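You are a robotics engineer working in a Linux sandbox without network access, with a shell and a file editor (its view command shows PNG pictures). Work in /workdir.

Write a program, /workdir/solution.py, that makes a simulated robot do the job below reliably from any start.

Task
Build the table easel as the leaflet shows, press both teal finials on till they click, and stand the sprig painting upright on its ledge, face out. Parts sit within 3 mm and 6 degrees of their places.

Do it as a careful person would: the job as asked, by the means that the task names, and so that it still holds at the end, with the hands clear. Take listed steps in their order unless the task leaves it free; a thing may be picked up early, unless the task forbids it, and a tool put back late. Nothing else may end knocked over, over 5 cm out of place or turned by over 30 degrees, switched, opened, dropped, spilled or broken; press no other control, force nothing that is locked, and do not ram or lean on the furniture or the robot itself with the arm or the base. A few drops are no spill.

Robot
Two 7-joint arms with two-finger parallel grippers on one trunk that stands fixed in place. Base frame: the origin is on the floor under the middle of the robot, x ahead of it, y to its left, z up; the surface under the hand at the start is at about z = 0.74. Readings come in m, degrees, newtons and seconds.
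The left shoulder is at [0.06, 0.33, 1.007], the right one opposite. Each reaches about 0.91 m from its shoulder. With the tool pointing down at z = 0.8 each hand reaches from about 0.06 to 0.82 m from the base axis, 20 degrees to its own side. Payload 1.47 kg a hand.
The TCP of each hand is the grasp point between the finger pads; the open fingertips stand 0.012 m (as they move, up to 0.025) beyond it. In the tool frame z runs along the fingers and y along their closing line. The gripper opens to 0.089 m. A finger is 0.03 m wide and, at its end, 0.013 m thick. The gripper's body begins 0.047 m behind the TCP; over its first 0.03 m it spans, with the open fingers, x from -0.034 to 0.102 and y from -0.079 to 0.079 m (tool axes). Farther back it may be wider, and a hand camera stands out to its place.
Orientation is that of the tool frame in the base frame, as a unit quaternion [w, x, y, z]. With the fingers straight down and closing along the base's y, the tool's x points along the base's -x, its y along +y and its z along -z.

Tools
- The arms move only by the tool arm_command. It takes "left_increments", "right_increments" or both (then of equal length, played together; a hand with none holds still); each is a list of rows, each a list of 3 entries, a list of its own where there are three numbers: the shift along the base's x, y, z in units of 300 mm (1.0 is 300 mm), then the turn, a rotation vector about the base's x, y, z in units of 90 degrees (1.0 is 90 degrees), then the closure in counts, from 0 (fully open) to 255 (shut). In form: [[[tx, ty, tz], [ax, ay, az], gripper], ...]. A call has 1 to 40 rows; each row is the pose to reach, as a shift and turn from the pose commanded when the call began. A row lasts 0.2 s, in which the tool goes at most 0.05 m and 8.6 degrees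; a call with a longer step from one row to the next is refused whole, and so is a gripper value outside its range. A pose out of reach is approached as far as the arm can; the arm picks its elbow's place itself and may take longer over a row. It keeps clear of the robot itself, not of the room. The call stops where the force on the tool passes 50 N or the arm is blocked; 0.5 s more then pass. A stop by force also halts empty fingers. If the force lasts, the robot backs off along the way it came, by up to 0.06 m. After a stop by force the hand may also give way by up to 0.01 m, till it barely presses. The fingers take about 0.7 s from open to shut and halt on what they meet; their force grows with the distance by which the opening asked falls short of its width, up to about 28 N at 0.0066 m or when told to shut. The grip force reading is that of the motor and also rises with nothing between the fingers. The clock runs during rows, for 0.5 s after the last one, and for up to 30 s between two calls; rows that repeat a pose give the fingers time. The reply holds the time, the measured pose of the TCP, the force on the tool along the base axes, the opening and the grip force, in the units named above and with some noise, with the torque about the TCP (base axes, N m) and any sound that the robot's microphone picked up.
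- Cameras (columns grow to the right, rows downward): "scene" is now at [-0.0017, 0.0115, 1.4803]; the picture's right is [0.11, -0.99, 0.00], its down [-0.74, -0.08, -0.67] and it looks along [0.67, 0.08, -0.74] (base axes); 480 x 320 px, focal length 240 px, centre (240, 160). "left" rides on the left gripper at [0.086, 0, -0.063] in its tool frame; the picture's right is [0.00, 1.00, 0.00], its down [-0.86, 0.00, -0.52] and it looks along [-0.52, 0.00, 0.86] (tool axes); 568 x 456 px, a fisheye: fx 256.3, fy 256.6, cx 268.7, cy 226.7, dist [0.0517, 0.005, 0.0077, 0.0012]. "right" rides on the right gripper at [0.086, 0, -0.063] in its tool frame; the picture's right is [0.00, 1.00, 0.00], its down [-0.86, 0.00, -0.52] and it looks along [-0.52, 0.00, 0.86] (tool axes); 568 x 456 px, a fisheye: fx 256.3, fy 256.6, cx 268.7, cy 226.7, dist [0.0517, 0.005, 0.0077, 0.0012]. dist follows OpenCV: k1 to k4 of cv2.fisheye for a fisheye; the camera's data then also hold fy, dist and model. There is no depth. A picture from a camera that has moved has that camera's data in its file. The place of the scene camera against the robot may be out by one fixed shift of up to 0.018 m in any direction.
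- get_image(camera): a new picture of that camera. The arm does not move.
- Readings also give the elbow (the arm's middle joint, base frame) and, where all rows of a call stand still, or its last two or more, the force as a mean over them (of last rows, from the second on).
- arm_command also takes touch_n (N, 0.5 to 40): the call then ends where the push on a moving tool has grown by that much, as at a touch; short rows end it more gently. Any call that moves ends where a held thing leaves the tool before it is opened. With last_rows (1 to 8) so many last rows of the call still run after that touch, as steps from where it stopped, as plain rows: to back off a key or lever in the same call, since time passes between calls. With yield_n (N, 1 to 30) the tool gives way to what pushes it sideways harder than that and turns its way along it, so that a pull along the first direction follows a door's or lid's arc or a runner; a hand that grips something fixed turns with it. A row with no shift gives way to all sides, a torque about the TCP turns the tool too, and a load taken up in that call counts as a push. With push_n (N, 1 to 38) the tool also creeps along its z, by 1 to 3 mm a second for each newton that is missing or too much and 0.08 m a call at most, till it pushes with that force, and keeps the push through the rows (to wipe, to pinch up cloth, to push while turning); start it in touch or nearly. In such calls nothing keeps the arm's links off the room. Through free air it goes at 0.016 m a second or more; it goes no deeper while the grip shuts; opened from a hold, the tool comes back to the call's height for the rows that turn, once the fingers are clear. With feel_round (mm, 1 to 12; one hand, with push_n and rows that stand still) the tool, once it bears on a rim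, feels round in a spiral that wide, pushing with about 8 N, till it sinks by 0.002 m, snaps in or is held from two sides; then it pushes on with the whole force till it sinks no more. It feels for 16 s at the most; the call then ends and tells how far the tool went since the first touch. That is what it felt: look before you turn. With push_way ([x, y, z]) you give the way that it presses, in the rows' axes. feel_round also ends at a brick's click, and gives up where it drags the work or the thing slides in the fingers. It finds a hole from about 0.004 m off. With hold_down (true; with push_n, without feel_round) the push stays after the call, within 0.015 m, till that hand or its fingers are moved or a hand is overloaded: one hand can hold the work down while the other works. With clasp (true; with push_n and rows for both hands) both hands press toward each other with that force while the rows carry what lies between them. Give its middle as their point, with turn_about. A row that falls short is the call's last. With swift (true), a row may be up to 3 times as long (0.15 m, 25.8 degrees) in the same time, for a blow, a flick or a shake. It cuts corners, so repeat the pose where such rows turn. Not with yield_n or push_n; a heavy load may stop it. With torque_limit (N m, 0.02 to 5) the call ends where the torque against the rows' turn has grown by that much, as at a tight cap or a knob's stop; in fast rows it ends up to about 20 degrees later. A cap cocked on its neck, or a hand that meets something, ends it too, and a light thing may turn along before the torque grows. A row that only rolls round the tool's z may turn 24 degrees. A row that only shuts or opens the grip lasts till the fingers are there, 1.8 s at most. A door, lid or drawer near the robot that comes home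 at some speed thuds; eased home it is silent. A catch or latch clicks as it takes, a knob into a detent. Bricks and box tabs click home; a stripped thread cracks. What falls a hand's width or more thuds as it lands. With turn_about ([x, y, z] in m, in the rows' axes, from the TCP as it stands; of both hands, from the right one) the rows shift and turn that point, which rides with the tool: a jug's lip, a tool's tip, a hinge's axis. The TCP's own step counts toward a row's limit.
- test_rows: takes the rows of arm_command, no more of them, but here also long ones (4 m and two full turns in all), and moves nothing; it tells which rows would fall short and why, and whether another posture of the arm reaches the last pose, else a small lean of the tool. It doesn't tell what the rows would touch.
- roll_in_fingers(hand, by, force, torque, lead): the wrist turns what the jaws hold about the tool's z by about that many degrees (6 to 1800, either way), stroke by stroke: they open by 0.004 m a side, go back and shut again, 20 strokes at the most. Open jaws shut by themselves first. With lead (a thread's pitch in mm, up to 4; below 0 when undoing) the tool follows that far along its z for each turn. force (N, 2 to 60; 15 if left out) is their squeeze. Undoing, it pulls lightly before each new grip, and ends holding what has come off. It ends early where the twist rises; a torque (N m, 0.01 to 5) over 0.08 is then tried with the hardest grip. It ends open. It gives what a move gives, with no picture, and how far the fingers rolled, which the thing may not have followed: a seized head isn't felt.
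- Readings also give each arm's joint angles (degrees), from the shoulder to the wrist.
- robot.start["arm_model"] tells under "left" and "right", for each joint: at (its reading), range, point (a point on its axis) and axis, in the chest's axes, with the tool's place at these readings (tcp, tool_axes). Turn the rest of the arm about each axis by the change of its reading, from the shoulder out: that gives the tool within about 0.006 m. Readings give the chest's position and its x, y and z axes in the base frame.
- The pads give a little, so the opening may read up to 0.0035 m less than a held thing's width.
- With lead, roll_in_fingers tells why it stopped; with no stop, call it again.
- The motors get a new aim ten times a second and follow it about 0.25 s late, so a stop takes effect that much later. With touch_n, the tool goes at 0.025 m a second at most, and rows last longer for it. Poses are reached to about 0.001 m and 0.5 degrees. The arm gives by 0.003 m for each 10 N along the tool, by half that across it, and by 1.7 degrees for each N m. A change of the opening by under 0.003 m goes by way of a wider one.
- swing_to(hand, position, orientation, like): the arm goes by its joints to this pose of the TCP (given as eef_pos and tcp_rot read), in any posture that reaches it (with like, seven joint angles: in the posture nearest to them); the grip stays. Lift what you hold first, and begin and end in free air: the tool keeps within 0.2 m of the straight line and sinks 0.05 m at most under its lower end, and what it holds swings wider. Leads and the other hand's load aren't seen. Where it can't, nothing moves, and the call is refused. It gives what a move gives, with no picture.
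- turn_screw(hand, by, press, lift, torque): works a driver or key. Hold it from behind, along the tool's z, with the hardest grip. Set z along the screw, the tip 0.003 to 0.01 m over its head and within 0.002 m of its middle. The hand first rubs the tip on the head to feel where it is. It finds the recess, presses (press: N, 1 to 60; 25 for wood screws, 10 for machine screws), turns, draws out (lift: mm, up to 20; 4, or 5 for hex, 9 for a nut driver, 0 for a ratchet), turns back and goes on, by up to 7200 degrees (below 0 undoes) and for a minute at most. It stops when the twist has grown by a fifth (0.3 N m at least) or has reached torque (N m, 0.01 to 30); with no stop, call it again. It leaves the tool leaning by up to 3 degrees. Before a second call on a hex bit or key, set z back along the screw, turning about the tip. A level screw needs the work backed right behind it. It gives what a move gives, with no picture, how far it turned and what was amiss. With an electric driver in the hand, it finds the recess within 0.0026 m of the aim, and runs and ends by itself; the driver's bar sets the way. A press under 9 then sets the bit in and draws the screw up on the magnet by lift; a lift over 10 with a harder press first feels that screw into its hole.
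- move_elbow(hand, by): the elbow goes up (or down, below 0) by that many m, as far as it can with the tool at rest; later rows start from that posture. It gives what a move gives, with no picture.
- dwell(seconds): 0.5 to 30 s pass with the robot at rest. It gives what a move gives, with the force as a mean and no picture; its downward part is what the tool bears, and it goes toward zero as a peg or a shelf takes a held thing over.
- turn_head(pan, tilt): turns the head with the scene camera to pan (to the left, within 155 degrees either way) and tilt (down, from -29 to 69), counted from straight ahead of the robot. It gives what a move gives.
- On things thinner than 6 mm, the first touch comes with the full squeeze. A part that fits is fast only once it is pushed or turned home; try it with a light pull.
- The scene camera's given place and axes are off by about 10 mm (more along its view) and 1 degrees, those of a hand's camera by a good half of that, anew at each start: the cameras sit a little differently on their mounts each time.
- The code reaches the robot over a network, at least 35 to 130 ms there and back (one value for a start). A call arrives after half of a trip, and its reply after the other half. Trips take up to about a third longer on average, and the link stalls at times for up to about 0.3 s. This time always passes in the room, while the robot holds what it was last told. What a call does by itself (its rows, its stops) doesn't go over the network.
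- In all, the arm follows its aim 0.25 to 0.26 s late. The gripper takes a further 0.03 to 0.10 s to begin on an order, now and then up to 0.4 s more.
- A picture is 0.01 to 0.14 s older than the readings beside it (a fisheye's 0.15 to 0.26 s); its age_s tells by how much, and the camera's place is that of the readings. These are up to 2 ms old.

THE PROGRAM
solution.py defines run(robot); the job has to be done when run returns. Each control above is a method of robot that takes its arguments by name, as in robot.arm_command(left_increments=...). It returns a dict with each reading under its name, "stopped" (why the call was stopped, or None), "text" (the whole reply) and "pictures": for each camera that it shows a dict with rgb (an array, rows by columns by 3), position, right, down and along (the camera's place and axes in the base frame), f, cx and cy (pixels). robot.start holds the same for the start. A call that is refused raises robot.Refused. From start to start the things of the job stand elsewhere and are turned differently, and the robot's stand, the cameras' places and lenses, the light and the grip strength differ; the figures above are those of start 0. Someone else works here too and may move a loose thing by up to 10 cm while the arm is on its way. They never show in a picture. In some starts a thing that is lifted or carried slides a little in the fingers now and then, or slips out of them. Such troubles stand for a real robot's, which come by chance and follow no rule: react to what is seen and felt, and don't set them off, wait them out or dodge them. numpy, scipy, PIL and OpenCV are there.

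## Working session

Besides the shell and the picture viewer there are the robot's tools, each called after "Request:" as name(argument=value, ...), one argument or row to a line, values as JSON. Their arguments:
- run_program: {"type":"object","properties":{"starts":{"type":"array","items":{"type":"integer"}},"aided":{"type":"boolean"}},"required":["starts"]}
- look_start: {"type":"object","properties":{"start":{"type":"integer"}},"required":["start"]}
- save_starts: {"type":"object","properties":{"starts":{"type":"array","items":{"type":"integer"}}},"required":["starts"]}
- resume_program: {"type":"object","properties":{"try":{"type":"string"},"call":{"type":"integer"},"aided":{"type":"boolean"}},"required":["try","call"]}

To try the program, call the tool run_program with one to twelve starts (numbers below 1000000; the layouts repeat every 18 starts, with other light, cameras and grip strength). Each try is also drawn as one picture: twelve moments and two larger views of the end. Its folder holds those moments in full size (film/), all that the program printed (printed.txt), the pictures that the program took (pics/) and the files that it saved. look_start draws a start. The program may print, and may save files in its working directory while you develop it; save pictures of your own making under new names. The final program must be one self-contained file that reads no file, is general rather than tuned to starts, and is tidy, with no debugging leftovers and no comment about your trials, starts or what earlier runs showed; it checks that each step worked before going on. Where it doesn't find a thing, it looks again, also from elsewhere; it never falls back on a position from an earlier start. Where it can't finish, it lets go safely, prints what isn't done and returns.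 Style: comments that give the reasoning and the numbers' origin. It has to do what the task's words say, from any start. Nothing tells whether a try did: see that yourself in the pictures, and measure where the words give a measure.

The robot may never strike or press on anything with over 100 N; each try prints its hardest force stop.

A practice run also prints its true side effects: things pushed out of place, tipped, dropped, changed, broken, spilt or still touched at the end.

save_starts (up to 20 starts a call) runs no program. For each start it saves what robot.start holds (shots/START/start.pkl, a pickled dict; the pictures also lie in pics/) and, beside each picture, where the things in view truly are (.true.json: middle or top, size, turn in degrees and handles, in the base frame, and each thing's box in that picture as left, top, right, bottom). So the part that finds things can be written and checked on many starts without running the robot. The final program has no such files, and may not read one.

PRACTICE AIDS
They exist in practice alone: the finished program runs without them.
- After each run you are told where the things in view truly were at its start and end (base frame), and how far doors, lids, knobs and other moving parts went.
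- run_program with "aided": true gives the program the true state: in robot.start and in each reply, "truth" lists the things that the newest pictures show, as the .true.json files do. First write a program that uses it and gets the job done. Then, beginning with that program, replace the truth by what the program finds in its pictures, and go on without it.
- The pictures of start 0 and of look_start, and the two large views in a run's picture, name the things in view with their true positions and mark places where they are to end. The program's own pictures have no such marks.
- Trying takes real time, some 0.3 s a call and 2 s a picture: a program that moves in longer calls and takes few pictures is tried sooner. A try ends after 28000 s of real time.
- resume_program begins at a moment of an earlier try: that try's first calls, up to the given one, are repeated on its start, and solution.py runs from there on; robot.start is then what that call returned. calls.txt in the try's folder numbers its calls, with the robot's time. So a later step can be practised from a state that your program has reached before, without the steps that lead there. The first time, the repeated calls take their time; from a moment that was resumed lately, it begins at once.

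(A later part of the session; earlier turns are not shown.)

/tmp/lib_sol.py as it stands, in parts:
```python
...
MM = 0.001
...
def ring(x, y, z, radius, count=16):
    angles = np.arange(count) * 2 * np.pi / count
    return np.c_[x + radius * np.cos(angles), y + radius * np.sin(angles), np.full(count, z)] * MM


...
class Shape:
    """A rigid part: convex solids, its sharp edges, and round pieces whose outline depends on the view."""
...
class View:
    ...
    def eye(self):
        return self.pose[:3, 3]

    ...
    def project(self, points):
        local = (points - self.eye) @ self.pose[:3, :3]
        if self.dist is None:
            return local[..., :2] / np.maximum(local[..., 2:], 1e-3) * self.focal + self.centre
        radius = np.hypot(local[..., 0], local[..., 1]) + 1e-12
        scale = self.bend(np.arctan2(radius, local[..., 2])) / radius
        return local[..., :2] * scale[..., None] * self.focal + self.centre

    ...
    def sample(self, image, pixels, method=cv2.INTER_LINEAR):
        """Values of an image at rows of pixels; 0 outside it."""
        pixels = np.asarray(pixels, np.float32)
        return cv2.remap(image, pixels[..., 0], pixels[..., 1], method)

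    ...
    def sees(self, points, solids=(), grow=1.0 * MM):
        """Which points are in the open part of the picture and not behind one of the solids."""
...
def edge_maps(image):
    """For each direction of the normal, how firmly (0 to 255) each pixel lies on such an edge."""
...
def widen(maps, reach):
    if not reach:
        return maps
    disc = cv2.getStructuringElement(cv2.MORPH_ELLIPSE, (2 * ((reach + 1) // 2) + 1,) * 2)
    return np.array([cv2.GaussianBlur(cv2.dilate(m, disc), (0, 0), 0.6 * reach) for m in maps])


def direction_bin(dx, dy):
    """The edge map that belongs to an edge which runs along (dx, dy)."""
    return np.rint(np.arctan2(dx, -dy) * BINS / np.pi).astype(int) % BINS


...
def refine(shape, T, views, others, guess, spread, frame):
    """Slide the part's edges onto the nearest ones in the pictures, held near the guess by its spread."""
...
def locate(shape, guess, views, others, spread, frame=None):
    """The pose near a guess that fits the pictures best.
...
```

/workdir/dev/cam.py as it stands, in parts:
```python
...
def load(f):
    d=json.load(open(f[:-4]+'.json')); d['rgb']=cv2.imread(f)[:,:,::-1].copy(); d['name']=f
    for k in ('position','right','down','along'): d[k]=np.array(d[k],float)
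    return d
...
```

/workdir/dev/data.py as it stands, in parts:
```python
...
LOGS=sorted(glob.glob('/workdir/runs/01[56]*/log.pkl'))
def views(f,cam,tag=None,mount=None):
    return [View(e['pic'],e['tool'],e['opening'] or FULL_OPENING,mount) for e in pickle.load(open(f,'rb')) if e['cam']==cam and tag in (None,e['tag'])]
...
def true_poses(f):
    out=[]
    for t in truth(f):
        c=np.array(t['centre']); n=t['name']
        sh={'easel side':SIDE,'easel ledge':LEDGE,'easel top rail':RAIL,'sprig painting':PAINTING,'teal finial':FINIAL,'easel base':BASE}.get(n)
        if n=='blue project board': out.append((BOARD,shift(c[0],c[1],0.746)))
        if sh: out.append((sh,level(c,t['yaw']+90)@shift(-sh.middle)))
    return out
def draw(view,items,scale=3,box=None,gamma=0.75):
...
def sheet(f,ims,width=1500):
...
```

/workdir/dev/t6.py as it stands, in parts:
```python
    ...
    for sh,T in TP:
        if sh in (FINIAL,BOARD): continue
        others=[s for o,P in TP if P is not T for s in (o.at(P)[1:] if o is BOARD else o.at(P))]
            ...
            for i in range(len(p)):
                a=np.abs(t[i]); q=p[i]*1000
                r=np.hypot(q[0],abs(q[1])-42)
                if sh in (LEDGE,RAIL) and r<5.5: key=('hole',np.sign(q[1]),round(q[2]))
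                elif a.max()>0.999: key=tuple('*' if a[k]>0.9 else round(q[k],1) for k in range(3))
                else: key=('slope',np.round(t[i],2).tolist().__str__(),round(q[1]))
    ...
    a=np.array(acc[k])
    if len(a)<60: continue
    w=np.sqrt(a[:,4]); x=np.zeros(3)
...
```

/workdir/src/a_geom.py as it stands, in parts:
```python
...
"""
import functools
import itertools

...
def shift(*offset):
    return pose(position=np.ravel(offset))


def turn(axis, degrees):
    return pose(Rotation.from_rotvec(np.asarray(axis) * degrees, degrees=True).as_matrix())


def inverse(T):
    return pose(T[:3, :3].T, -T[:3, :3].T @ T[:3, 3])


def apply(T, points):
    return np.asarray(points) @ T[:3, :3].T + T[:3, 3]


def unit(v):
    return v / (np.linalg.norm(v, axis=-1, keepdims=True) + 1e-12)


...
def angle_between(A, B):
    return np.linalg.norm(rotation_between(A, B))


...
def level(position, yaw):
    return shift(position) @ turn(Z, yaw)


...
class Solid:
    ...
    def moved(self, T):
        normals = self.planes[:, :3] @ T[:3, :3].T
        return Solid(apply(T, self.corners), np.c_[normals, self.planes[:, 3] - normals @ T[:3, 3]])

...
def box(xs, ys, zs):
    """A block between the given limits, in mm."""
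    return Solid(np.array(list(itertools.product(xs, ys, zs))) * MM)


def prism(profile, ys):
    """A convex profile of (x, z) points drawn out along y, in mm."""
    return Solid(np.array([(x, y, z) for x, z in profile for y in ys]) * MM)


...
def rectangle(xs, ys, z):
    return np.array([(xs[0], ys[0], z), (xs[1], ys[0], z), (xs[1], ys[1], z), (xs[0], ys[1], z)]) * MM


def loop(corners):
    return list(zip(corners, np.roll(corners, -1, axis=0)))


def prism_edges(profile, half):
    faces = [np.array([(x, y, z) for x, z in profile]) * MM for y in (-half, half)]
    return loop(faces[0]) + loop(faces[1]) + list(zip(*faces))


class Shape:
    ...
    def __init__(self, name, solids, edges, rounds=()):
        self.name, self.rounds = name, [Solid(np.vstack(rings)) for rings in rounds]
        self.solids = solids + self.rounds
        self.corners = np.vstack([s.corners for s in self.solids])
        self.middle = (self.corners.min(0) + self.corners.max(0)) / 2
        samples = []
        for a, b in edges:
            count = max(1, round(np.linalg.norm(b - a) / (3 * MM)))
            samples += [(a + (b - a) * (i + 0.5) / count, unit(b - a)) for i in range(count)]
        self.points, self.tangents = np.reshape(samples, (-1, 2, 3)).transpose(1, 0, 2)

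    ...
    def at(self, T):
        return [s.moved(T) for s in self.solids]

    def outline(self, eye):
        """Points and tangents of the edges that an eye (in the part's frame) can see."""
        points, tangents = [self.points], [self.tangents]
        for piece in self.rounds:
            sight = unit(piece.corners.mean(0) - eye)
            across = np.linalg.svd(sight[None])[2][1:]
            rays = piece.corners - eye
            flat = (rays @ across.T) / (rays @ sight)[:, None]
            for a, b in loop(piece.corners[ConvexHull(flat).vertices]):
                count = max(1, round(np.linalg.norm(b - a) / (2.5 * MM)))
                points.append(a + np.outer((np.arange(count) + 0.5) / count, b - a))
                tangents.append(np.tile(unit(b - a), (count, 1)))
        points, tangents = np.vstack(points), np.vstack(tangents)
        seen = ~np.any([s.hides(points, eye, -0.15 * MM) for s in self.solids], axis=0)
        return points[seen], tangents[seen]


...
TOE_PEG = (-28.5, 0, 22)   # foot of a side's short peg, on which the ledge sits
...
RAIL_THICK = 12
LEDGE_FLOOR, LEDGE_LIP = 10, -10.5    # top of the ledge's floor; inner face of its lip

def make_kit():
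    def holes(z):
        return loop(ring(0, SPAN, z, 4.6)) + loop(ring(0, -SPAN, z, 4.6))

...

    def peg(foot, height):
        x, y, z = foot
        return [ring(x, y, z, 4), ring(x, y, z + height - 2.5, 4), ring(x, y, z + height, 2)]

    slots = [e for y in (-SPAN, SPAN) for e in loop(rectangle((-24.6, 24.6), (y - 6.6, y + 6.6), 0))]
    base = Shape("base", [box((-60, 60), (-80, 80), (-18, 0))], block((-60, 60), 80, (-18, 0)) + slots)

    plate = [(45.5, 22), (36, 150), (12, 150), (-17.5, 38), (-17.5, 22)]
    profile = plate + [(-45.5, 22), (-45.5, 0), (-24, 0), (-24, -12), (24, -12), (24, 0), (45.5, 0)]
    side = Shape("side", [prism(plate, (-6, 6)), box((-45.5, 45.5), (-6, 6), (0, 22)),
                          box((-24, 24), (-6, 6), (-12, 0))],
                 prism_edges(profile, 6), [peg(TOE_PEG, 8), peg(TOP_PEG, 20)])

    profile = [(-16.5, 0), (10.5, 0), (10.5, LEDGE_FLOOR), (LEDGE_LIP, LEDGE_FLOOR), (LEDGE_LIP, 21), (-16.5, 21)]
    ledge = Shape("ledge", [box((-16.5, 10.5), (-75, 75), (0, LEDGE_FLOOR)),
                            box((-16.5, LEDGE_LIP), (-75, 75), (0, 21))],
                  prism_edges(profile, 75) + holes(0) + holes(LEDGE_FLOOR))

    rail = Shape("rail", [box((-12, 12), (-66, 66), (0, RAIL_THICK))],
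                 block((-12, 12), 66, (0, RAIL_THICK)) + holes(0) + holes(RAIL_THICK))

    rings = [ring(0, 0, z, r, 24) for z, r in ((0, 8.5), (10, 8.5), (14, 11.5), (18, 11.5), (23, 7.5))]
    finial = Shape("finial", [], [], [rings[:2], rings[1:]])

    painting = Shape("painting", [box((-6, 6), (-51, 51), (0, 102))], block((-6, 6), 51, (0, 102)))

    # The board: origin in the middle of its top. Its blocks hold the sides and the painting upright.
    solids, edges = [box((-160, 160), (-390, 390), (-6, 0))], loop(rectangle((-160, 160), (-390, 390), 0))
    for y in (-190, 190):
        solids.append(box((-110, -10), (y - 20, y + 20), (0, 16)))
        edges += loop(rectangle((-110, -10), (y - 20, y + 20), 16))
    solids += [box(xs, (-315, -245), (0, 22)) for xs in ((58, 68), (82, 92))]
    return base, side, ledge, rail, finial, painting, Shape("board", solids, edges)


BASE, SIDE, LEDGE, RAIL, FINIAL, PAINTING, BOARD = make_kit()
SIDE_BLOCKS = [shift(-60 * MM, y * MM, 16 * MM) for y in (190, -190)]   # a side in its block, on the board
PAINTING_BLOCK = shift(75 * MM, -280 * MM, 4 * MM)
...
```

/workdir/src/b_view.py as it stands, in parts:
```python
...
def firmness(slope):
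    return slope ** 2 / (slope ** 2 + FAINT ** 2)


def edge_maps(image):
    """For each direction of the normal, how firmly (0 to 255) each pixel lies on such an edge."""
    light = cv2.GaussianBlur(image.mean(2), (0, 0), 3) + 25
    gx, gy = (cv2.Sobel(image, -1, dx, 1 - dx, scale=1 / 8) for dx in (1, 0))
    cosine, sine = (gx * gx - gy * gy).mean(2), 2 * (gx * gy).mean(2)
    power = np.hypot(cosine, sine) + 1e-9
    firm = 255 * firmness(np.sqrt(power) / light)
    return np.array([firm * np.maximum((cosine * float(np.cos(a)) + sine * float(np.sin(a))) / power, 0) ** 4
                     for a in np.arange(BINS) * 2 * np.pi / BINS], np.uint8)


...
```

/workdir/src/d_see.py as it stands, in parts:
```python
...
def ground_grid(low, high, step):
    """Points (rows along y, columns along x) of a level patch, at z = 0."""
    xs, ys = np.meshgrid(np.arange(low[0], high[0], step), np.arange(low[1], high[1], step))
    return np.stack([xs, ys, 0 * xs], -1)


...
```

```bash
cd /workdir; sed -i 's/LEDGE_FLOOR, LEDGE_LIP = 10, -10.5 /LEDGE_FLOOR, LEDGE_LIP = 12, -10.5 /; s/(-17.5, 38), (-17.5, 22)/(-18, 35), (-18, 22)/; s/z + height - 2.5, 4), ring(x, y, z + height, 2)/z + height - 1.3, 4), ring(x, y, z + height, 2.7)/' src/a_geom.py
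cd dev; python3 - <<'E'
s=open('t6.py').read()
s=s.replace("if sh in (FINIAL,BOARD): continue","if sh not in (LEDGE,SIDE): continue").replace("q=p[i]*1000","q=(p[i]*1000).tolist()")
s=s.replace("                elif a.max()>0.999","                elif sh is SIDE and (q[2]>150.5 or (q[2]>22.5 and q[0]<-23)): key=('peg',q[2]>100,'flat' if a[2]<0.9 else 'up')\n                elif a.max()>0.999")
s=s.replace("    if len(a)<60: continue","    if len(a)<60 or (k[0]=='side' and not ('peg' in k[1] or -18 in k[1])): continue")
open('t6.py','w').write(s)
E
python3 t6.py
cat > t7.py <<'E'
from data import *
M=pickle.load(open('mounts.pkl','rb'))
c=[]
for f in LOGS:
    TP=true_poses(f)
    V=views(f,'left',None,M[f,'left'])+views(f,'right',None,M[f,'right'])
    for sh,T in TP:
        if sh is FINIAL:
            for v in V:
                d=v.eye-T[:3,3]; dist=np.linalg.norm(d)
                oth=[s for o,P in TP if P is not T and o is not BOARD for s in o.at(P)]
                if dist<0.27 and v.sees(apply(T,sh.corners),oth).all(): c.append((np.degrees(np.arccos(d[2]/dist)),dist,v,T,V))
c.sort(key=lambda e:-e[0]); ims=[]
for a,d,v,T,V in c[:6]+c[-2:]:
    T=locate(FINIAL,T,[v],[],(2,2,0.5,.01,.01,.01)).pose
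    print(round(a),round(d,3)); im=draw(v,[(FINIAL,T)],7,'auto',0.55); ims.append(im[50:-50,50:-50])
sheet('../pics/a.png',ims,1400)
E
python3 t7.py
```

```text
('ledge', ('*', -75.0, 0.0)) 72 firm 0.95 [-0.   0.6 -1.4]
('ledge', ('*', -75.0, 12.0)) 183 firm 0.85 [0.  0.2 0.4]
('ledge', ('*', 75.0, 0.0)) 125 firm 0.97 [-0.  -0.1 -0.4]
('ledge', ('*', 75.0, 12.0)) 211 firm 0.93 [0.  0.2 0.7]
('ledge', ('hole', np.float64(-1.0), 12)) 471 firm 0.99 [-0.   0.   0.3]
('ledge', ('hole', np.float64(1.0), 12)) 506 firm 0.98 [0.  0.2 0.3]
('ledge', (-10.5, '*', 12.0)) 778 firm 0.99 [-0.4  0.  -1.1]
('ledge', (-10.5, '*', 21.0)) 1549 firm 0.87 [ 0.6 -0.1 -1.8]
('ledge', (-16.5, '*', 0.0)) 820 firm 0.95 [-0.5 -0.   0.9]
('ledge', (-16.5, '*', 21.0)) 1535 firm 0.97 [-0.3 -0.1 -0.1]
('ledge', (-16.5, -75.0, '*')) 88 firm 0.72 [-0.3  0.1  0. ]
('ledge', (-16.5, 75.0, '*')) 83 firm 0.69 [-0.4 -0.1  0. ]
('ledge', (10.5, '*', 0.0)) 773 firm 0.98 [-0.7 -0.   0.5]
('ledge', (10.5, '*', 12.0)) 1576 firm 0.98 [-0.4 -0.1  0.3]
('side', ('peg', False, 'flat')) 1829 firm 0.79 [-0.3 -0.   1.1]
('side', ('peg', False, 'up')) 1128 firm 0.83 [-0.3  0.1 -0. ]
('side', ('peg', True, 'flat')) 1001 firm 0.89 [ 0.1 -0.1  0.4]
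('side', ('peg', True, 'up')) 1619 firm 0.87 [0.2 0.  0. ]
('side', (-18.0, '*', 22.0)) 224 firm 0.9 [ 0.  -0.   1.3]
('side', (-18.0, '*', 35.0)) 363 firm 0.83 [ 0.  -0.  -0.9]
('side', (-18.0, -6.0, '*')) 413 firm 0.81 [ 0.3  0.7 -0. ]
('side', (-18.0, 6.0, '*')) 412 firm 0.87 [ 0.2 -0.8 -0. ]
55 0.269
50 0.257
49 0.259
47 0.262
46 0.261
46 0.252
6 0.183
5 0.184
```

View /workdir/pics/a.png

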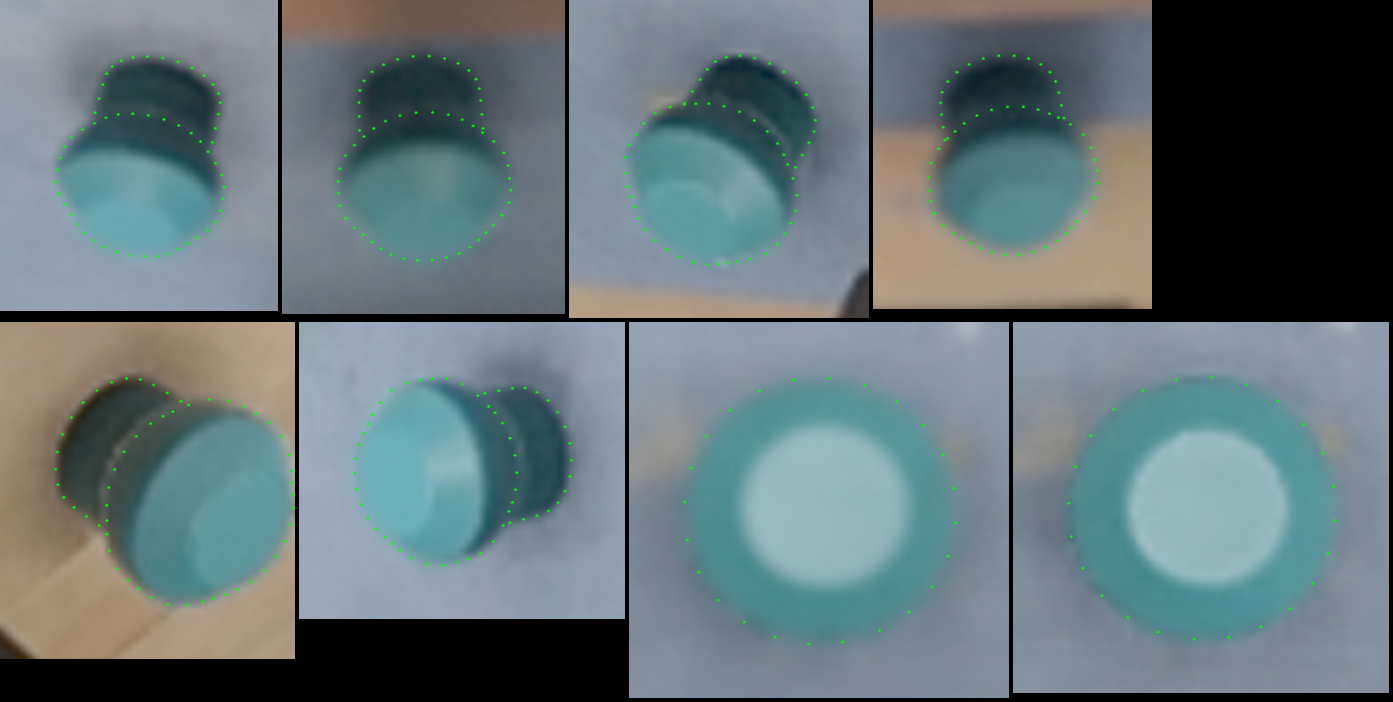

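```bash
cd /workdir/dev; cat > t8.py <<'E'
from data import *
M=pickle.load(open('mounts.pkl','rb'))
c=[];L=[]
for f in LOGS:
    TP=true_poses(f)
    V=views(f,'left',None,M[f,'left'])+views(f,'right',None,M[f,'right'])
    for sh,T in TP:
        oth=[s for o,P in TP if P is not T and o is not BOARD for s in o.at(P)]
        for v in V:
            d=v.eye-T[:3,3]; dist=np.linalg.norm(d)
            if sh is FINIAL and dist<0.25 and v.sees(apply(T,sh.corners),oth).all() and d[2]/dist<0.87: c.append((v,T))
            if sh is LEDGE:
                for e in (-1,1):
                    q=apply(T,[0,e*0.075,0.01]); d=(v.eye-q)@T[:3,:3]; dist=np.linalg.norm(d)
                    if v.sees(q[None],oth).all() and dist<0.3: L.append((e*d[1]/dist/dist,v,T,e))
print(len(c))
def make(p):
    rings=[ring(0,0,z,r,24) for z,r in ((0,p[0]),(p[1],p[0]),(p[2],11.5),(p[3],11.5),(23,p[4]))]
    return Shape('f',[],[],[rings[:2],rings[1:4],rings[3:]])
def val(p):
    sh=make(p); return np.mean([refine(sh,T,[v],[],T,np.array([.002,.002,.001,.01,.01,.01]),T).support for v,T in c[:25]])
p=[8.5,9,15,17.5,6.8]; best=val(p)
for st in (1,1,0.5,0.5):
    for k in range(5):
        for s in (-1,1):
            q=list(p); q[k]+=s*st*(0.5 if k in(0,4) else 1)
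            if q[2]>=q[3]: continue
            w=val(q)
            if w>best: p,best=q,w
    print(p,best,flush=True)
L.sort(key=lambda e:-e[0]); ims=[]
for _,v,T,e in L[:4]:
    T=locate(LEDGE,T,[v],[],(2,2,0.5,.01,.01,1)).pose
    g=np.stack(np.meshgrid(np.arange(-25,20,0.125),[e*75],np.arange(30,-5,-0.125),indexing='ij'),-1)[:,0].transpose(1,0,2)*MM
    im=v.sample(v.rgb,v.project(apply(T,g)),cv2.INTER_CUBIC); im=(255*(np.clip(im,0,255)/255)**0.6).astype(np.uint8)
    for x in (-16.5,-10.5,10.5): im[::6,int((x+25)*8)]=(0,255,0)
    for z in (0,12,21): im[int((30-z)*8),::6]=(0,255,0)
    ims.append(im)
sheet('../pics/a.png',ims,1500)
E
python3 t8.py
```

```text
16
[9.0, 8, 14, 17.5, 6.8] 0.8175720479636261
[9.0, 8, 14, 17.5, 6.8] 0.8175720479636261
[9.0, 8, 13.5, 17.5, 7.05] 0.8224001932195661
[9.0, 8, 13.5, 17.5, 7.05] 0.8224001932195661
```

View /workdir/pics/a.png

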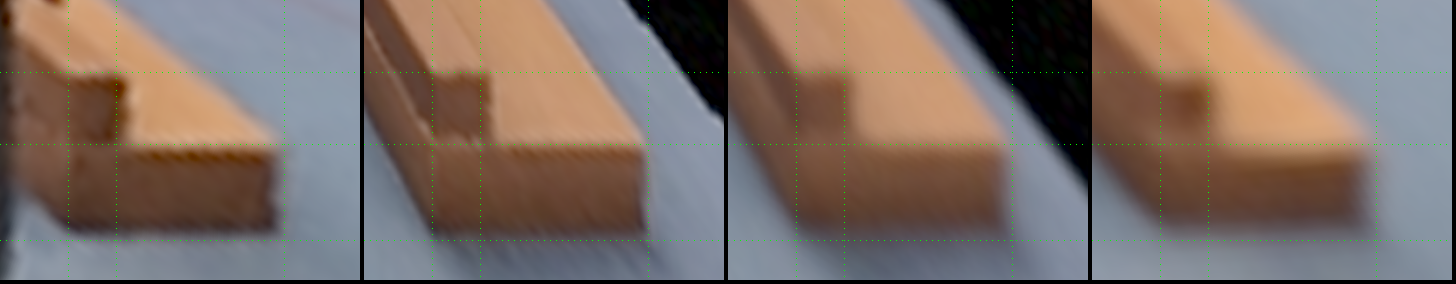

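```bash
cd /workdir; python3 - <<'E'
s=open('src/a_geom.py').read()
s=s.replace("LEDGE_FLOOR, LEDGE_LIP = 12, -10.5 ","LEDGE_FLOOR, LEDGE_LIP = 12, -10 ")
a=s.index("    profile = [(-16.5, 0)"); b=s.index("    rail = Shape")
s=s[:a]+'''    profile = [(-17, 0), (10, 0), (10, LEDGE_FLOOR), (LEDGE_LIP, LEDGE_FLOOR), (LEDGE_LIP, 21), (-17, 21)]
    ledge = Shape("ledge", [box((-17, 10), (-75, 75), (0, LEDGE_FLOOR)), box((-17, LEDGE_LIP), (-75, 75), (0, 21))],
                  prism_edges(profile, 75) + holes(0) + holes(LEDGE_FLOOR))

'''+s[b:]
s=s.replace("((0, 8.5), (10, 8.5), (14, 11.5), (18, 11.5), (23, 7.5))","((0, 9), (8, 9), (13.5, 11.5), (17.5, 11.5), (23, 7))").replace("[rings[:2], rings[1:]])","[rings[:2], rings[1:4], rings[3:]])")
s=s.replace("peg(TOE_PEG, 8)","peg(TOE_PEG, 9.5)")
s=s.replace('''            count = max(1, round(np.linalg.norm(b - a) / (3 * MM)))
            samples +=''','''            length = np.linalg.norm(b - a) / MM
            count = max(1, round(length / 3), min(7, round(length / 1.7)))   # short edges get more than their share
            samples +=''')
s=s.replace('''    def outline(self, eye):''','''    def joined(self, members):
        """This part and others, given with their poses in its frame, as one rigid thing."""
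        whole = copy.copy(self)
        for shape, T in members:
            whole.solids, whole.rounds = whole.solids + shape.at(T), whole.rounds + [s.moved(T) for s in shape.rounds]
            whole.corners = np.vstack([whole.corners, apply(T, shape.corners)])
            whole.points = np.vstack([whole.points, apply(T, shape.points)])
            whole.tangents = np.vstack([whole.tangents, shape.tangents @ T[:3, :3].T])
        return whole

    def outline(self, eye):''')
s=s.replace("import functools\n","import copy\nimport functools\n")
a=s.index("    # The board: origin"); b=s.index("BASE, SIDE, LEDGE, RAIL, FINIAL, PAINTING, BOARD = ")
s=s[:a]+'''    # The board: origin in the middle of its top. Its blocks hold the sides and the painting upright,
    # and the leaflet leans backwards behind it.
    solids, edges = [], loop(rectangle((-160, 160), (-390, 390), 0))
    for y in (-190, 190):
        solids.append(box((-110, -10), (y - 20, y + 20), (0, 16)))
        edges += loop(rectangle((-110, -10), (y - 20, y + 20), 16))
    solids += [box(xs, (-315, -245), (0, 22)) for xs in ((58, 68), (82, 92))]
    solids.append(prism([(172, -6), (263, 262), (370, -6)], (-212, 212)))
    return base, side, ledge, rail, finial, painting, Shape("board", solids, edges)


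'''+s[b:]
s=s.replace('''SIDE_BLOCKS = [''','''BOARD_SLAB = box((-160, 160), (-390, 390), (-40, 0))
TABLE_SLAB = box((-1000, 1000), (-1500, 1500), (-300, -6))
SIDE_BLOCKS = [''')
open('src/a_geom.py','w').write(s)

s=open('src/d_see.py').read()
s=s.rstrip('\n')+'''


# ---------------------------------------------------------------- searching the table

def peaks(scores, count, apart):
    """Rows and columns of the highest values of a map, at least apart cells from each other."""
    scores, found = scores.copy(), []
    for _ in range(count):
        _, _, _, (column, row) = cv2.minMaxLoc(scores)
        found.append((row, column))
        cv2.circle(scores, (column, row), apart, -1.0, -1)
    return found


class Sweep:
    """Pictures redrawn as seen from straight above at chosen heights, to look for parts all over the table."""
    STEP = 3 * MM

    def __init__(self, views, ground):
        self.views, self.ground = views, ground
        self.edges = functools.lru_cache(maxsize=None)(functools.partial(self.layer, self.edge_layers))

    @staticmethod
    def edge_layers(flat):
        return widen(edge_maps(flat), 1)

    def layer(self, measure, height):
        """A measure of the redrawn pictures, averaged over those that show each spot."""
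        total, weights, places = 0, 0.02, self.ground + height * Z
        for view in self.views:
            pixels = view.project(places)
            seen = cv2.erode(view.sample(view.open_view, pixels, cv2.INTER_NEAREST), None)
            steep = unit(view.eye - places)[..., 2]   # slanting views are coarse and often blocked
            weight = (seen * np.maximum(steep, 0) ** 3).astype(np.float32)
            total, weights = total + measure(view.sample(view.smooth, pixels)) * weight, weights + weight
        return total / weights

    def by_edges(self, shape, rest, count):
        """Poses in which a part, resting as in rest, explains most edges; each with its score."""
        points, tangents = shape.outline(apply(inverse(rest), Z))
        points, tangents = apply(rest, points), tangents @ rest[:3, :3].T
        chosen = np.flatnonzero((np.abs(tangents[:, 2]) < 0.3) & (points[:, 2] > 3 * MM))[::2]
        rows, columns = self.ground.shape[:2]
        rim = int(np.linalg.norm(points[:, :2], axis=1).max() / self.STEP) + 2
        heights = np.round(points[chosen, 2] / (4 * MM)) * 4 * MM
        maps = {h: np.pad(self.edges(h), ((0, 0), (rim, rim), (rim, rim))) for h in set(heights)}
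        best, best_yaw = np.zeros((rows, columns), np.float32), np.zeros((rows, columns))
        for yaw in range(0, 360, 4):
            T, total = turn(Z, yaw), np.zeros_like(best)
            cells = np.rint(apply(T, points[chosen]) / self.STEP).astype(int) + rim
            for (u, v, _), k, h in zip(cells, direction_bin(*apply(T, tangents[chosen]).T[:2]), heights):
                total += maps[h][k, v:v + rows, u:u + columns]
            best_yaw[total > best] = yaw
            best = np.maximum(best, total)
        return [(best[cell] / (255 * len(chosen)), level(self.ground[cell], best_yaw[cell]) @ rest)
                for cell in peaks(best, count, 7)]

    def teal_spots(self, count):
        """Where something teal lies: green well over red and, unlike on the blue board, as strong as blue."""
        def teal(flat):
            red, green, blue = cv2.split(flat + 8)
            return np.clip((green - red) / (green + red) - np.maximum(blue - green, 0) / (blue + green), 0, 1)

        scores = cv2.GaussianBlur(self.layer(teal, 15 * MM), (0, 0), 2)
        return [self.ground[cell] for cell in peaks(scores, count, 8) if scores[cell] > 0.06]


'''
open('src/d_see.py','w').write(s)
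E
cat > dev/t9.py <<'E'
from data import *
M=pickle.load(open('mounts.pkl','rb'))
def resting(shape,T):
    T=T@shift(-shape.middle); return shift(0,0,-apply(T,shape.corners)[:,2].min())@T
for f in LOGS:
    TP=true_poses(f)
    V=views(f,'left','high',M[f,'left'])+views(f,'right','high',M[f,'right'])
    B=[T for s,T in TP if s is BOARD][0]
    g=ground_grid((-0.3,-0.52),(0.2,0.52),Sweep.STEP); g[...,2]=np.where((abs(g[...,0])<0.16)&(abs(g[...,1])<0.39),0,-0.006); g=g+B[:3,3]
    sw=Sweep(V,g); line=f.split('/')[-2]
    for sh in (LEDGE,RAIL,BASE):
        t=time.time(); c=sw.by_edges(sh,resting(sh,np.eye(4)),4); T=[T for s,T in TP if s is sh][0]
        line+=f' | {sh.name} '+' '.join(f'{s:.2f}'+('*' if np.linalg.norm(apply(P,sh.middle)-apply(T,sh.middle))<0.008 else '')+('r' if angle_between(P,T)>90 and sh is LEDGE and i==0 else '') for i,(s,P) in enumerate(c))+f' {time.time()-t:.1f}s'
    sp=sw.teal_spots(5)
    print(line,'| teal',[round(min(np.linalg.norm((p-T[:3,3])[:2]) for s,T in TP if s is FINIAL)*1000) for p in sp],flush=True)
E
cd dev; python3 t9.py
```

```text
015_start1 | ledge 0.85* 0.79 0.79 0.79 1.9s | rail 0.89* 0.79 0.69 0.68 0.2s | base 0.87* 0.62 0.61 0.61 0.7s | teal [2, 1]
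015_start12 | ledge 0.86* 0.79 0.79 0.79 1.8s | rail 0.89* 0.79 0.70 0.70 0.2s | base 0.89* 0.63 0.62 0.62 0.7s | teal [2, 1]
015_start7 | ledge 0.82* 0.79 0.79 0.79 2.1s | rail 0.85* 0.76 0.70 0.70 0.2s | base 0.89* 0.63 0.62 0.61 0.9s | teal [2, 1]
016_start0 | ledge 0.82* 0.79 0.79 0.79 2.2s | rail 0.88* 0.75 0.70 0.69 0.2s | base 0.89* 0.63 0.60 0.59 0.8s | teal [1, 1]
016_start11 | ledge 0.79 0.79* 0.79 0.78 1.4s | rail 0.90* 0.72 0.70 0.70 0.2s | base 0.89* 0.63 0.62 0.61 0.7s | teal [2, 1]
016_start13 | ledge 0.81* 0.80 0.79 0.79 1.3s | rail 0.81* 0.73 0.71 0.69 0.2s | base 0.88* 0.63 0.62 0.62 0.8s | teal [1, 3]
016_start14 | ledge 0.78r 0.78* 0.75 0.75 3.1s | rail 0.89* 0.72 0.69 0.69 0.2s | base 0.89* 0.63 0.62 0.62 0.8s | teal [2, 3]
016_start15 | ledge 0.86* 0.80 0.79 0.79 1.8s | rail 0.91* 0.77 0.69 0.69 0.2s | base 0.89* 0.62 0.61 0.61 0.8s | teal [0, 2]
016_start2 | ledge 0.86* 0.79 0.79 0.79 1.9s | rail 0.86* 0.79 0.70 0.69 0.2s | base 0.88* 0.62 0.62 0.61 0.8s | teal [1, 0]
016_start3 | ledge 0.82* 0.79 0.79 0.79 1.9s | rail 0.86* 0.73 0.70 0.69 0.2s | base 0.89* 0.63 0.62 0.62 0.8s | teal [2, 4]
016_start4 | ledge 0.84* 0.77 0.76 0.76 3.6s | rail 0.83* 0.79 0.69 0.69 0.2s | base 0.88* 0.63 0.62 0.61 0.8s | teal [2, 1]
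016_start5 | ledge 0.80* 0.79 0.79 0.79 2.2s | rail 0.86* 0.71 0.70 0.69 0.2s | base 0.89* 0.62 0.62 0.62 0.7s | teal [2, 2]
016_start6 | ledge 0.85* 0.80 0.80 0.79 2.2s | rail 0.90* 0.77 0.70 0.70 0.2s | base 0.88* 0.63 0.61 0.61 0.8s | teal [1, 1]
016_start9 | ledge 0.80* 0.80 0.79 0.79 1.8s | rail 0.90* 0.74 0.69 0.68 0.2s | base 0.89* 0.63 0.62 0.62 0.8s | teal [1, 1]
```

```bash
cd /workdir; python3 - <<'E'
s=open('src/b_view.py').read()
s=s.replace("    firm = 255 * firmness(np.sqrt(power) / light)\n","    crest = np.minimum(1.5 * power / cv2.dilate(power, None), 1)   # thins a strong edge to its middle\n    firm = 255 * firmness(np.sqrt(power) / light) * crest\n")
open('src/b_view.py','w').write(s)
s=open('src/d_see.py').read()
a=s.index("        best, best_yaw = np.zeros"); b=s.index("    def teal_spots")
s=s[:a]+'''        # A long straight edge in the room is no part: the ends and holes must be there as well as the flanks.
        main = max(tangents[chosen], key=lambda way: (np.abs(tangents[chosen] @ way) > 0.97).sum())
        flank = (np.abs(tangents[chosen] @ main) > 0.97).astype(int)
        best, best_yaw = np.zeros((rows, columns), np.float32), np.zeros((rows, columns))
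        for yaw in range(0, 360, 4):
            T, totals = turn(Z, yaw), np.zeros((2, rows, columns), np.float32)
            cells = np.rint(apply(T, points[chosen]) / self.STEP).astype(int) + rim
            bins = direction_bin(*apply(T, tangents[chosen]).T[:2])
            for (u, v, _), k, h, group in zip(cells, bins, heights, flank):
                totals[group] += maps[h][k, v:v + rows, u:u + columns]
            score = np.sqrt(totals.prod(0) / max(np.bincount(flank).prod(), 1)) / 255
            best_yaw[score > best] = yaw
            best = np.maximum(best, score)
        return [(best[cell], level(self.ground[cell], best_yaw[cell]) @ rest) for cell in peaks(best, count, 7)]

'''+s[b:]
s=s.replace("(points[:, 2] > 3 * MM))[::2]","(points[:, 2] > 3 * MM))")
open('src/d_see.py','w').write(s)
E
cd dev; python3 t9.py; sed -i "s/V=views(f,'left','high',M\[f,'left'\])+views(f,'right','high',M\[f,'right'\])/V=views(f,'left','high',M[f,'left'])[1:2]+views(f,'right','high',M[f,'right'])[1:2]/" t9.py; python3 t9.py
```

```text
015_start1 | ledge 0.63* 0.61 0.46 0.45 2.3s | rail 0.79* 0.54 0.42 0.42 0.4s | base 0.84* 0.56 0.53 0.53 1.2s | teal [2, 1]
015_start12 | ledge 0.66* 0.65 0.47 0.46 2.2s | rail 0.82* 0.58 0.43 0.42 0.4s | base 0.86* 0.57 0.54 0.53 1.2s | teal [2, 1]
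015_start7 | ledge 0.67* 0.58 0.49 0.46 2.1s | rail 0.77* 0.52 0.43 0.42 0.4s | base 0.86* 0.56 0.53 0.53 1.0s | teal [2, 1]
016_start0 | ledge 0.64* 0.59 0.47 0.45 2.0s | rail 0.78* 0.51 0.42 0.41 0.4s | base 0.86* 0.55 0.54 0.51 1.1s | teal [1, 1]
016_start11 | ledge 0.62 0.61* 0.46 0.46 1.8s | rail 0.82* 0.50 0.42 0.40 0.4s | base 0.86* 0.57 0.53 0.53 1.1s | teal [2, 1]
016_start13 | ledge 0.64* 0.53 0.47 0.46 1.5s | rail 0.68* 0.50 0.43 0.41 0.4s | base 0.85* 0.57 0.53 0.53 1.0s | teal [1, 3]
016_start14 | ledge 0.62r 0.60* 0.47 0.47 1.7s | rail 0.81* 0.50 0.41 0.41 0.4s | base 0.86* 0.57 0.54 0.53 1.0s | teal [2, 3]
016_start15 | ledge 0.71* 0.61 0.46 0.46 2.5s | rail 0.82* 0.53 0.42 0.41 0.4s | base 0.86* 0.56 0.54 0.53 1.0s | teal [0, 2]
016_start2 | ledge 0.67* 0.60 0.46 0.46 2.2s | rail 0.77* 0.56 0.43 0.41 0.4s | base 0.85* 0.56 0.53 0.53 1.2s | teal [1, 0]
016_start3 | ledge 0.64r 0.62* 0.47 0.47 3.4s | rail 0.78* 0.51 0.42 0.41 0.4s | base 0.86* 0.57 0.54 0.53 1.1s | teal [2, 4]
016_start4 | ledge 0.66* 0.58 0.47 0.46 3.3s | rail 0.74* 0.58 0.42 0.41 0.5s | base 0.85* 0.57 0.53 0.53 1.2s | teal [2, 1]
016_start5 | ledge 0.62* 0.51 0.47 0.46 2.6s | rail 0.72* 0.48 0.42 0.41 0.4s | base 0.86* 0.56 0.54 0.53 1.2s | teal [2, 2]
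016_start6 | ledge 0.75* 0.63 0.46 0.45 2.7s | rail 0.80* 0.59 0.42 0.41 0.3s | base 0.86* 0.57 0.53 0.52 1.1s | teal [1, 1]
016_start9 | ledge 0.62* 0.60 0.47 0.46 3.2s | rail 0.81* 0.50 0.42 0.40 0.4s | base 0.86* 0.57 0.53 0.53 1.1s | teal [1, 1]
015_start1 | ledge 0.68* 0.58 0.48 0.48 1.0s | rail 0.76* 0.57 0.44 0.41 0.4s | base 0.71* 0.55 0.46 0.46 0.7s | teal [2, 6]
015_start12 | ledge 0.68* 0.49 0.48 0.47 0.9s | rail 0.60 0.49* 0.44 0.43 0.4s | base 0.74* 0.54 0.49 0.48 0.8s | teal [2, 1]
015_start7 | ledge 0.70* 0.48 0.48 0.47 0.8s | rail 0.56* 0.53 0.45 0.44 0.4s | base 0.75* 0.55 0.52 0.49 0.8s | teal [4, 1]
016_start0 | ledge 0.69* 0.54 0.49 0.47 0.9s | rail 0.74* 0.52 0.44 0.44 0.4s | base 0.75* 0.53 0.51 0.48 0.8s | teal [1, 1]
016_start11 | ledge 0.67* 0.65 0.51 0.48 1.0s | rail 0.75* 0.56 0.43 0.43 0.4s | base 0.76* 0.57 0.49 0.48 0.8s | teal [4, 1]
016_start13 | ledge 0.63* 0.58 0.48 0.47 0.8s | rail 0.74* 0.51 0.43 0.43 0.4s | base 0.71* 0.54 0.48 0.48 0.9s | teal [1, 2]
016_start14 | ledge 0.64* 0.60 0.48 0.48 0.9s | rail 0.79* 0.53 0.44 0.44 0.5s | base 0.74* 0.55 0.49 0.49 0.9s | teal [1, 3]
016_start15 | ledge 0.70* 0.57 0.49 0.49 1.0s | rail 0.77* 0.54 0.45 0.44 0.4s | base 0.71* 0.54 0.46 0.45 0.8s | teal [0, 4]
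016_start2 | ledge 0.73* 0.59 0.51 0.48 0.9s | rail 0.77* 0.55 0.44 0.43 0.4s | base 0.71* 0.53 0.48 0.47 0.8s | teal [2, 4]
016_start3 | ledge 0.68r 0.60* 0.49 0.47 0.9s | rail 0.79* 0.54 0.44 0.44 0.3s | base 0.76* 0.55 0.50 0.48 0.7s | teal [1, 2]
016_start4 | ledge 0.67* 0.60 0.48 0.48 0.9s | rail 0.74* 0.58 0.45 0.45 0.4s | base 0.74* 0.55 0.49 0.48 0.7s | teal [2, 2]
016_start5 | ledge 0.63* 0.51 0.50 0.50 0.9s | rail 0.69* 0.49 0.45 0.44 0.4s | base 0.72* 0.55 0.49 0.48 0.7s | teal [3, 2]
016_start6 | ledge 0.70* 0.65 0.50 0.49 1.1s | rail 0.78* 0.56 0.44 0.44 0.4s | base 0.69* 0.53 0.46 0.45 0.7s | teal [2, 2]
016_start9 | ledge 0.53* 0.48 0.48 0.48 0.9s | rail 0.53* 0.50 0.45 0.43 0.4s | base 0.72* 0.54 0.50 0.48 0.8s | teal [1, 1]
```

```bash
cd /workdir/dev; cat > t10.py <<'E'
from data import *
import collections
M=pickle.load(open('mounts.pkl','rb'))
acc=collections.defaultdict(list)
for f in LOGS:
    TP=true_poses(f); B=[T for s,T in TP if s is BOARD][0]
    for cam in ('left','right'):
      V=views(f,cam,None,M[f,cam])
      def col(v,P,oth):
        P=P[v.sees(P,oth,-0.0005)]
        if len(P)<25: return None
        c=np.log(v.sample(v.smooth,v.project(P)[None])[0]+5); return np.median(np.c_[c[:,0]-c[:,1],c[:,1]-c[:,2],c[:,1]],0)
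      alls=[s for o,P in TP for s in o.at(P)]
      for v in V:
        mat=col(v,apply(B,ground_grid((-.15,-.38),(.15,.38),0.02).reshape(-1,3)),alls)
        tab=col(v,apply(B,ground_grid((-.21,-.38),(-.17,.38),0.01).reshape(-1,3)-0.006*Z),alls)
        if mat is None: continue
        acc['mat'].append(np.r_[mat,0,0,0])
        if tab is not None: acc['table'].append(np.r_[tab,tab-mat])
        for sh,T in TP:
            if sh is BOARD or np.linalg.norm(v.eye-T[:3,3])>0.42: continue
            c=col(v,apply(T,sh.skin),alls)
            if c is not None: acc[sh.name].append(np.r_[c,c-mat])
for k,a in acc.items():
    a=np.array(a); print(k,len(a),*[np.percentile(a[:,i],[2,50,98]) for i in range(6)])
E
python3 t10.py
```

```text
mat 252 [-0.19 -0.14 -0.04] [-0.22 -0.18 -0.13] [4.55 4.78 4.91] [0. 0. 0.] [0. 0. 0.] [0. 0. 0.]
table 252 [0.19 0.24 0.33] [0.25 0.28 0.34] [4.55 4.86 5.02] [0.35 0.37 0.41] [0.44 0.46 0.49] [-0.14  0.09  0.17]
side 357 [0.18 0.26 0.37] [0.28 0.41 0.5 ] [4.17 4.61 4.86] [0.34 0.4  0.47] [0.47 0.59 0.67] [-0.58 -0.16  0.09]
ledge 76 [0.32 0.44 0.61] [0.12 0.37 0.48] [3.73 4.31 4.59] [0.45 0.6  0.72] [0.29 0.55 0.65] [-0.96 -0.41 -0.2 ]
rail 140 [0.1  0.17 0.23] [0.16 0.29 0.38] [4.4  4.9  5.23] [0.23 0.3  0.39] [0.34 0.47 0.57] [-0.33  0.14  0.41]
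finial 246 [-0.62 -0.45 -0.07] [-0.22 -0.13  0.1 ] [3.94 4.45 4.72] [-0.47 -0.32  0.07] [-0.01  0.04  0.27] [-0.8  -0.31 -0.13]
base 168 [0.18 0.26 0.38] [0.08 0.14 0.26] [4.06 4.47 4.73] [0.34 0.39 0.51] [0.27 0.31 0.43] [-0.62 -0.26 -0.1 ]
painting 71 [0.07 0.16 0.26] [-0.04  0.03  0.11] [4.45 4.74 4.89] [0.23 0.3  0.34] [0.15 0.21 0.27] [-0.27 -0.05  0.04]
```

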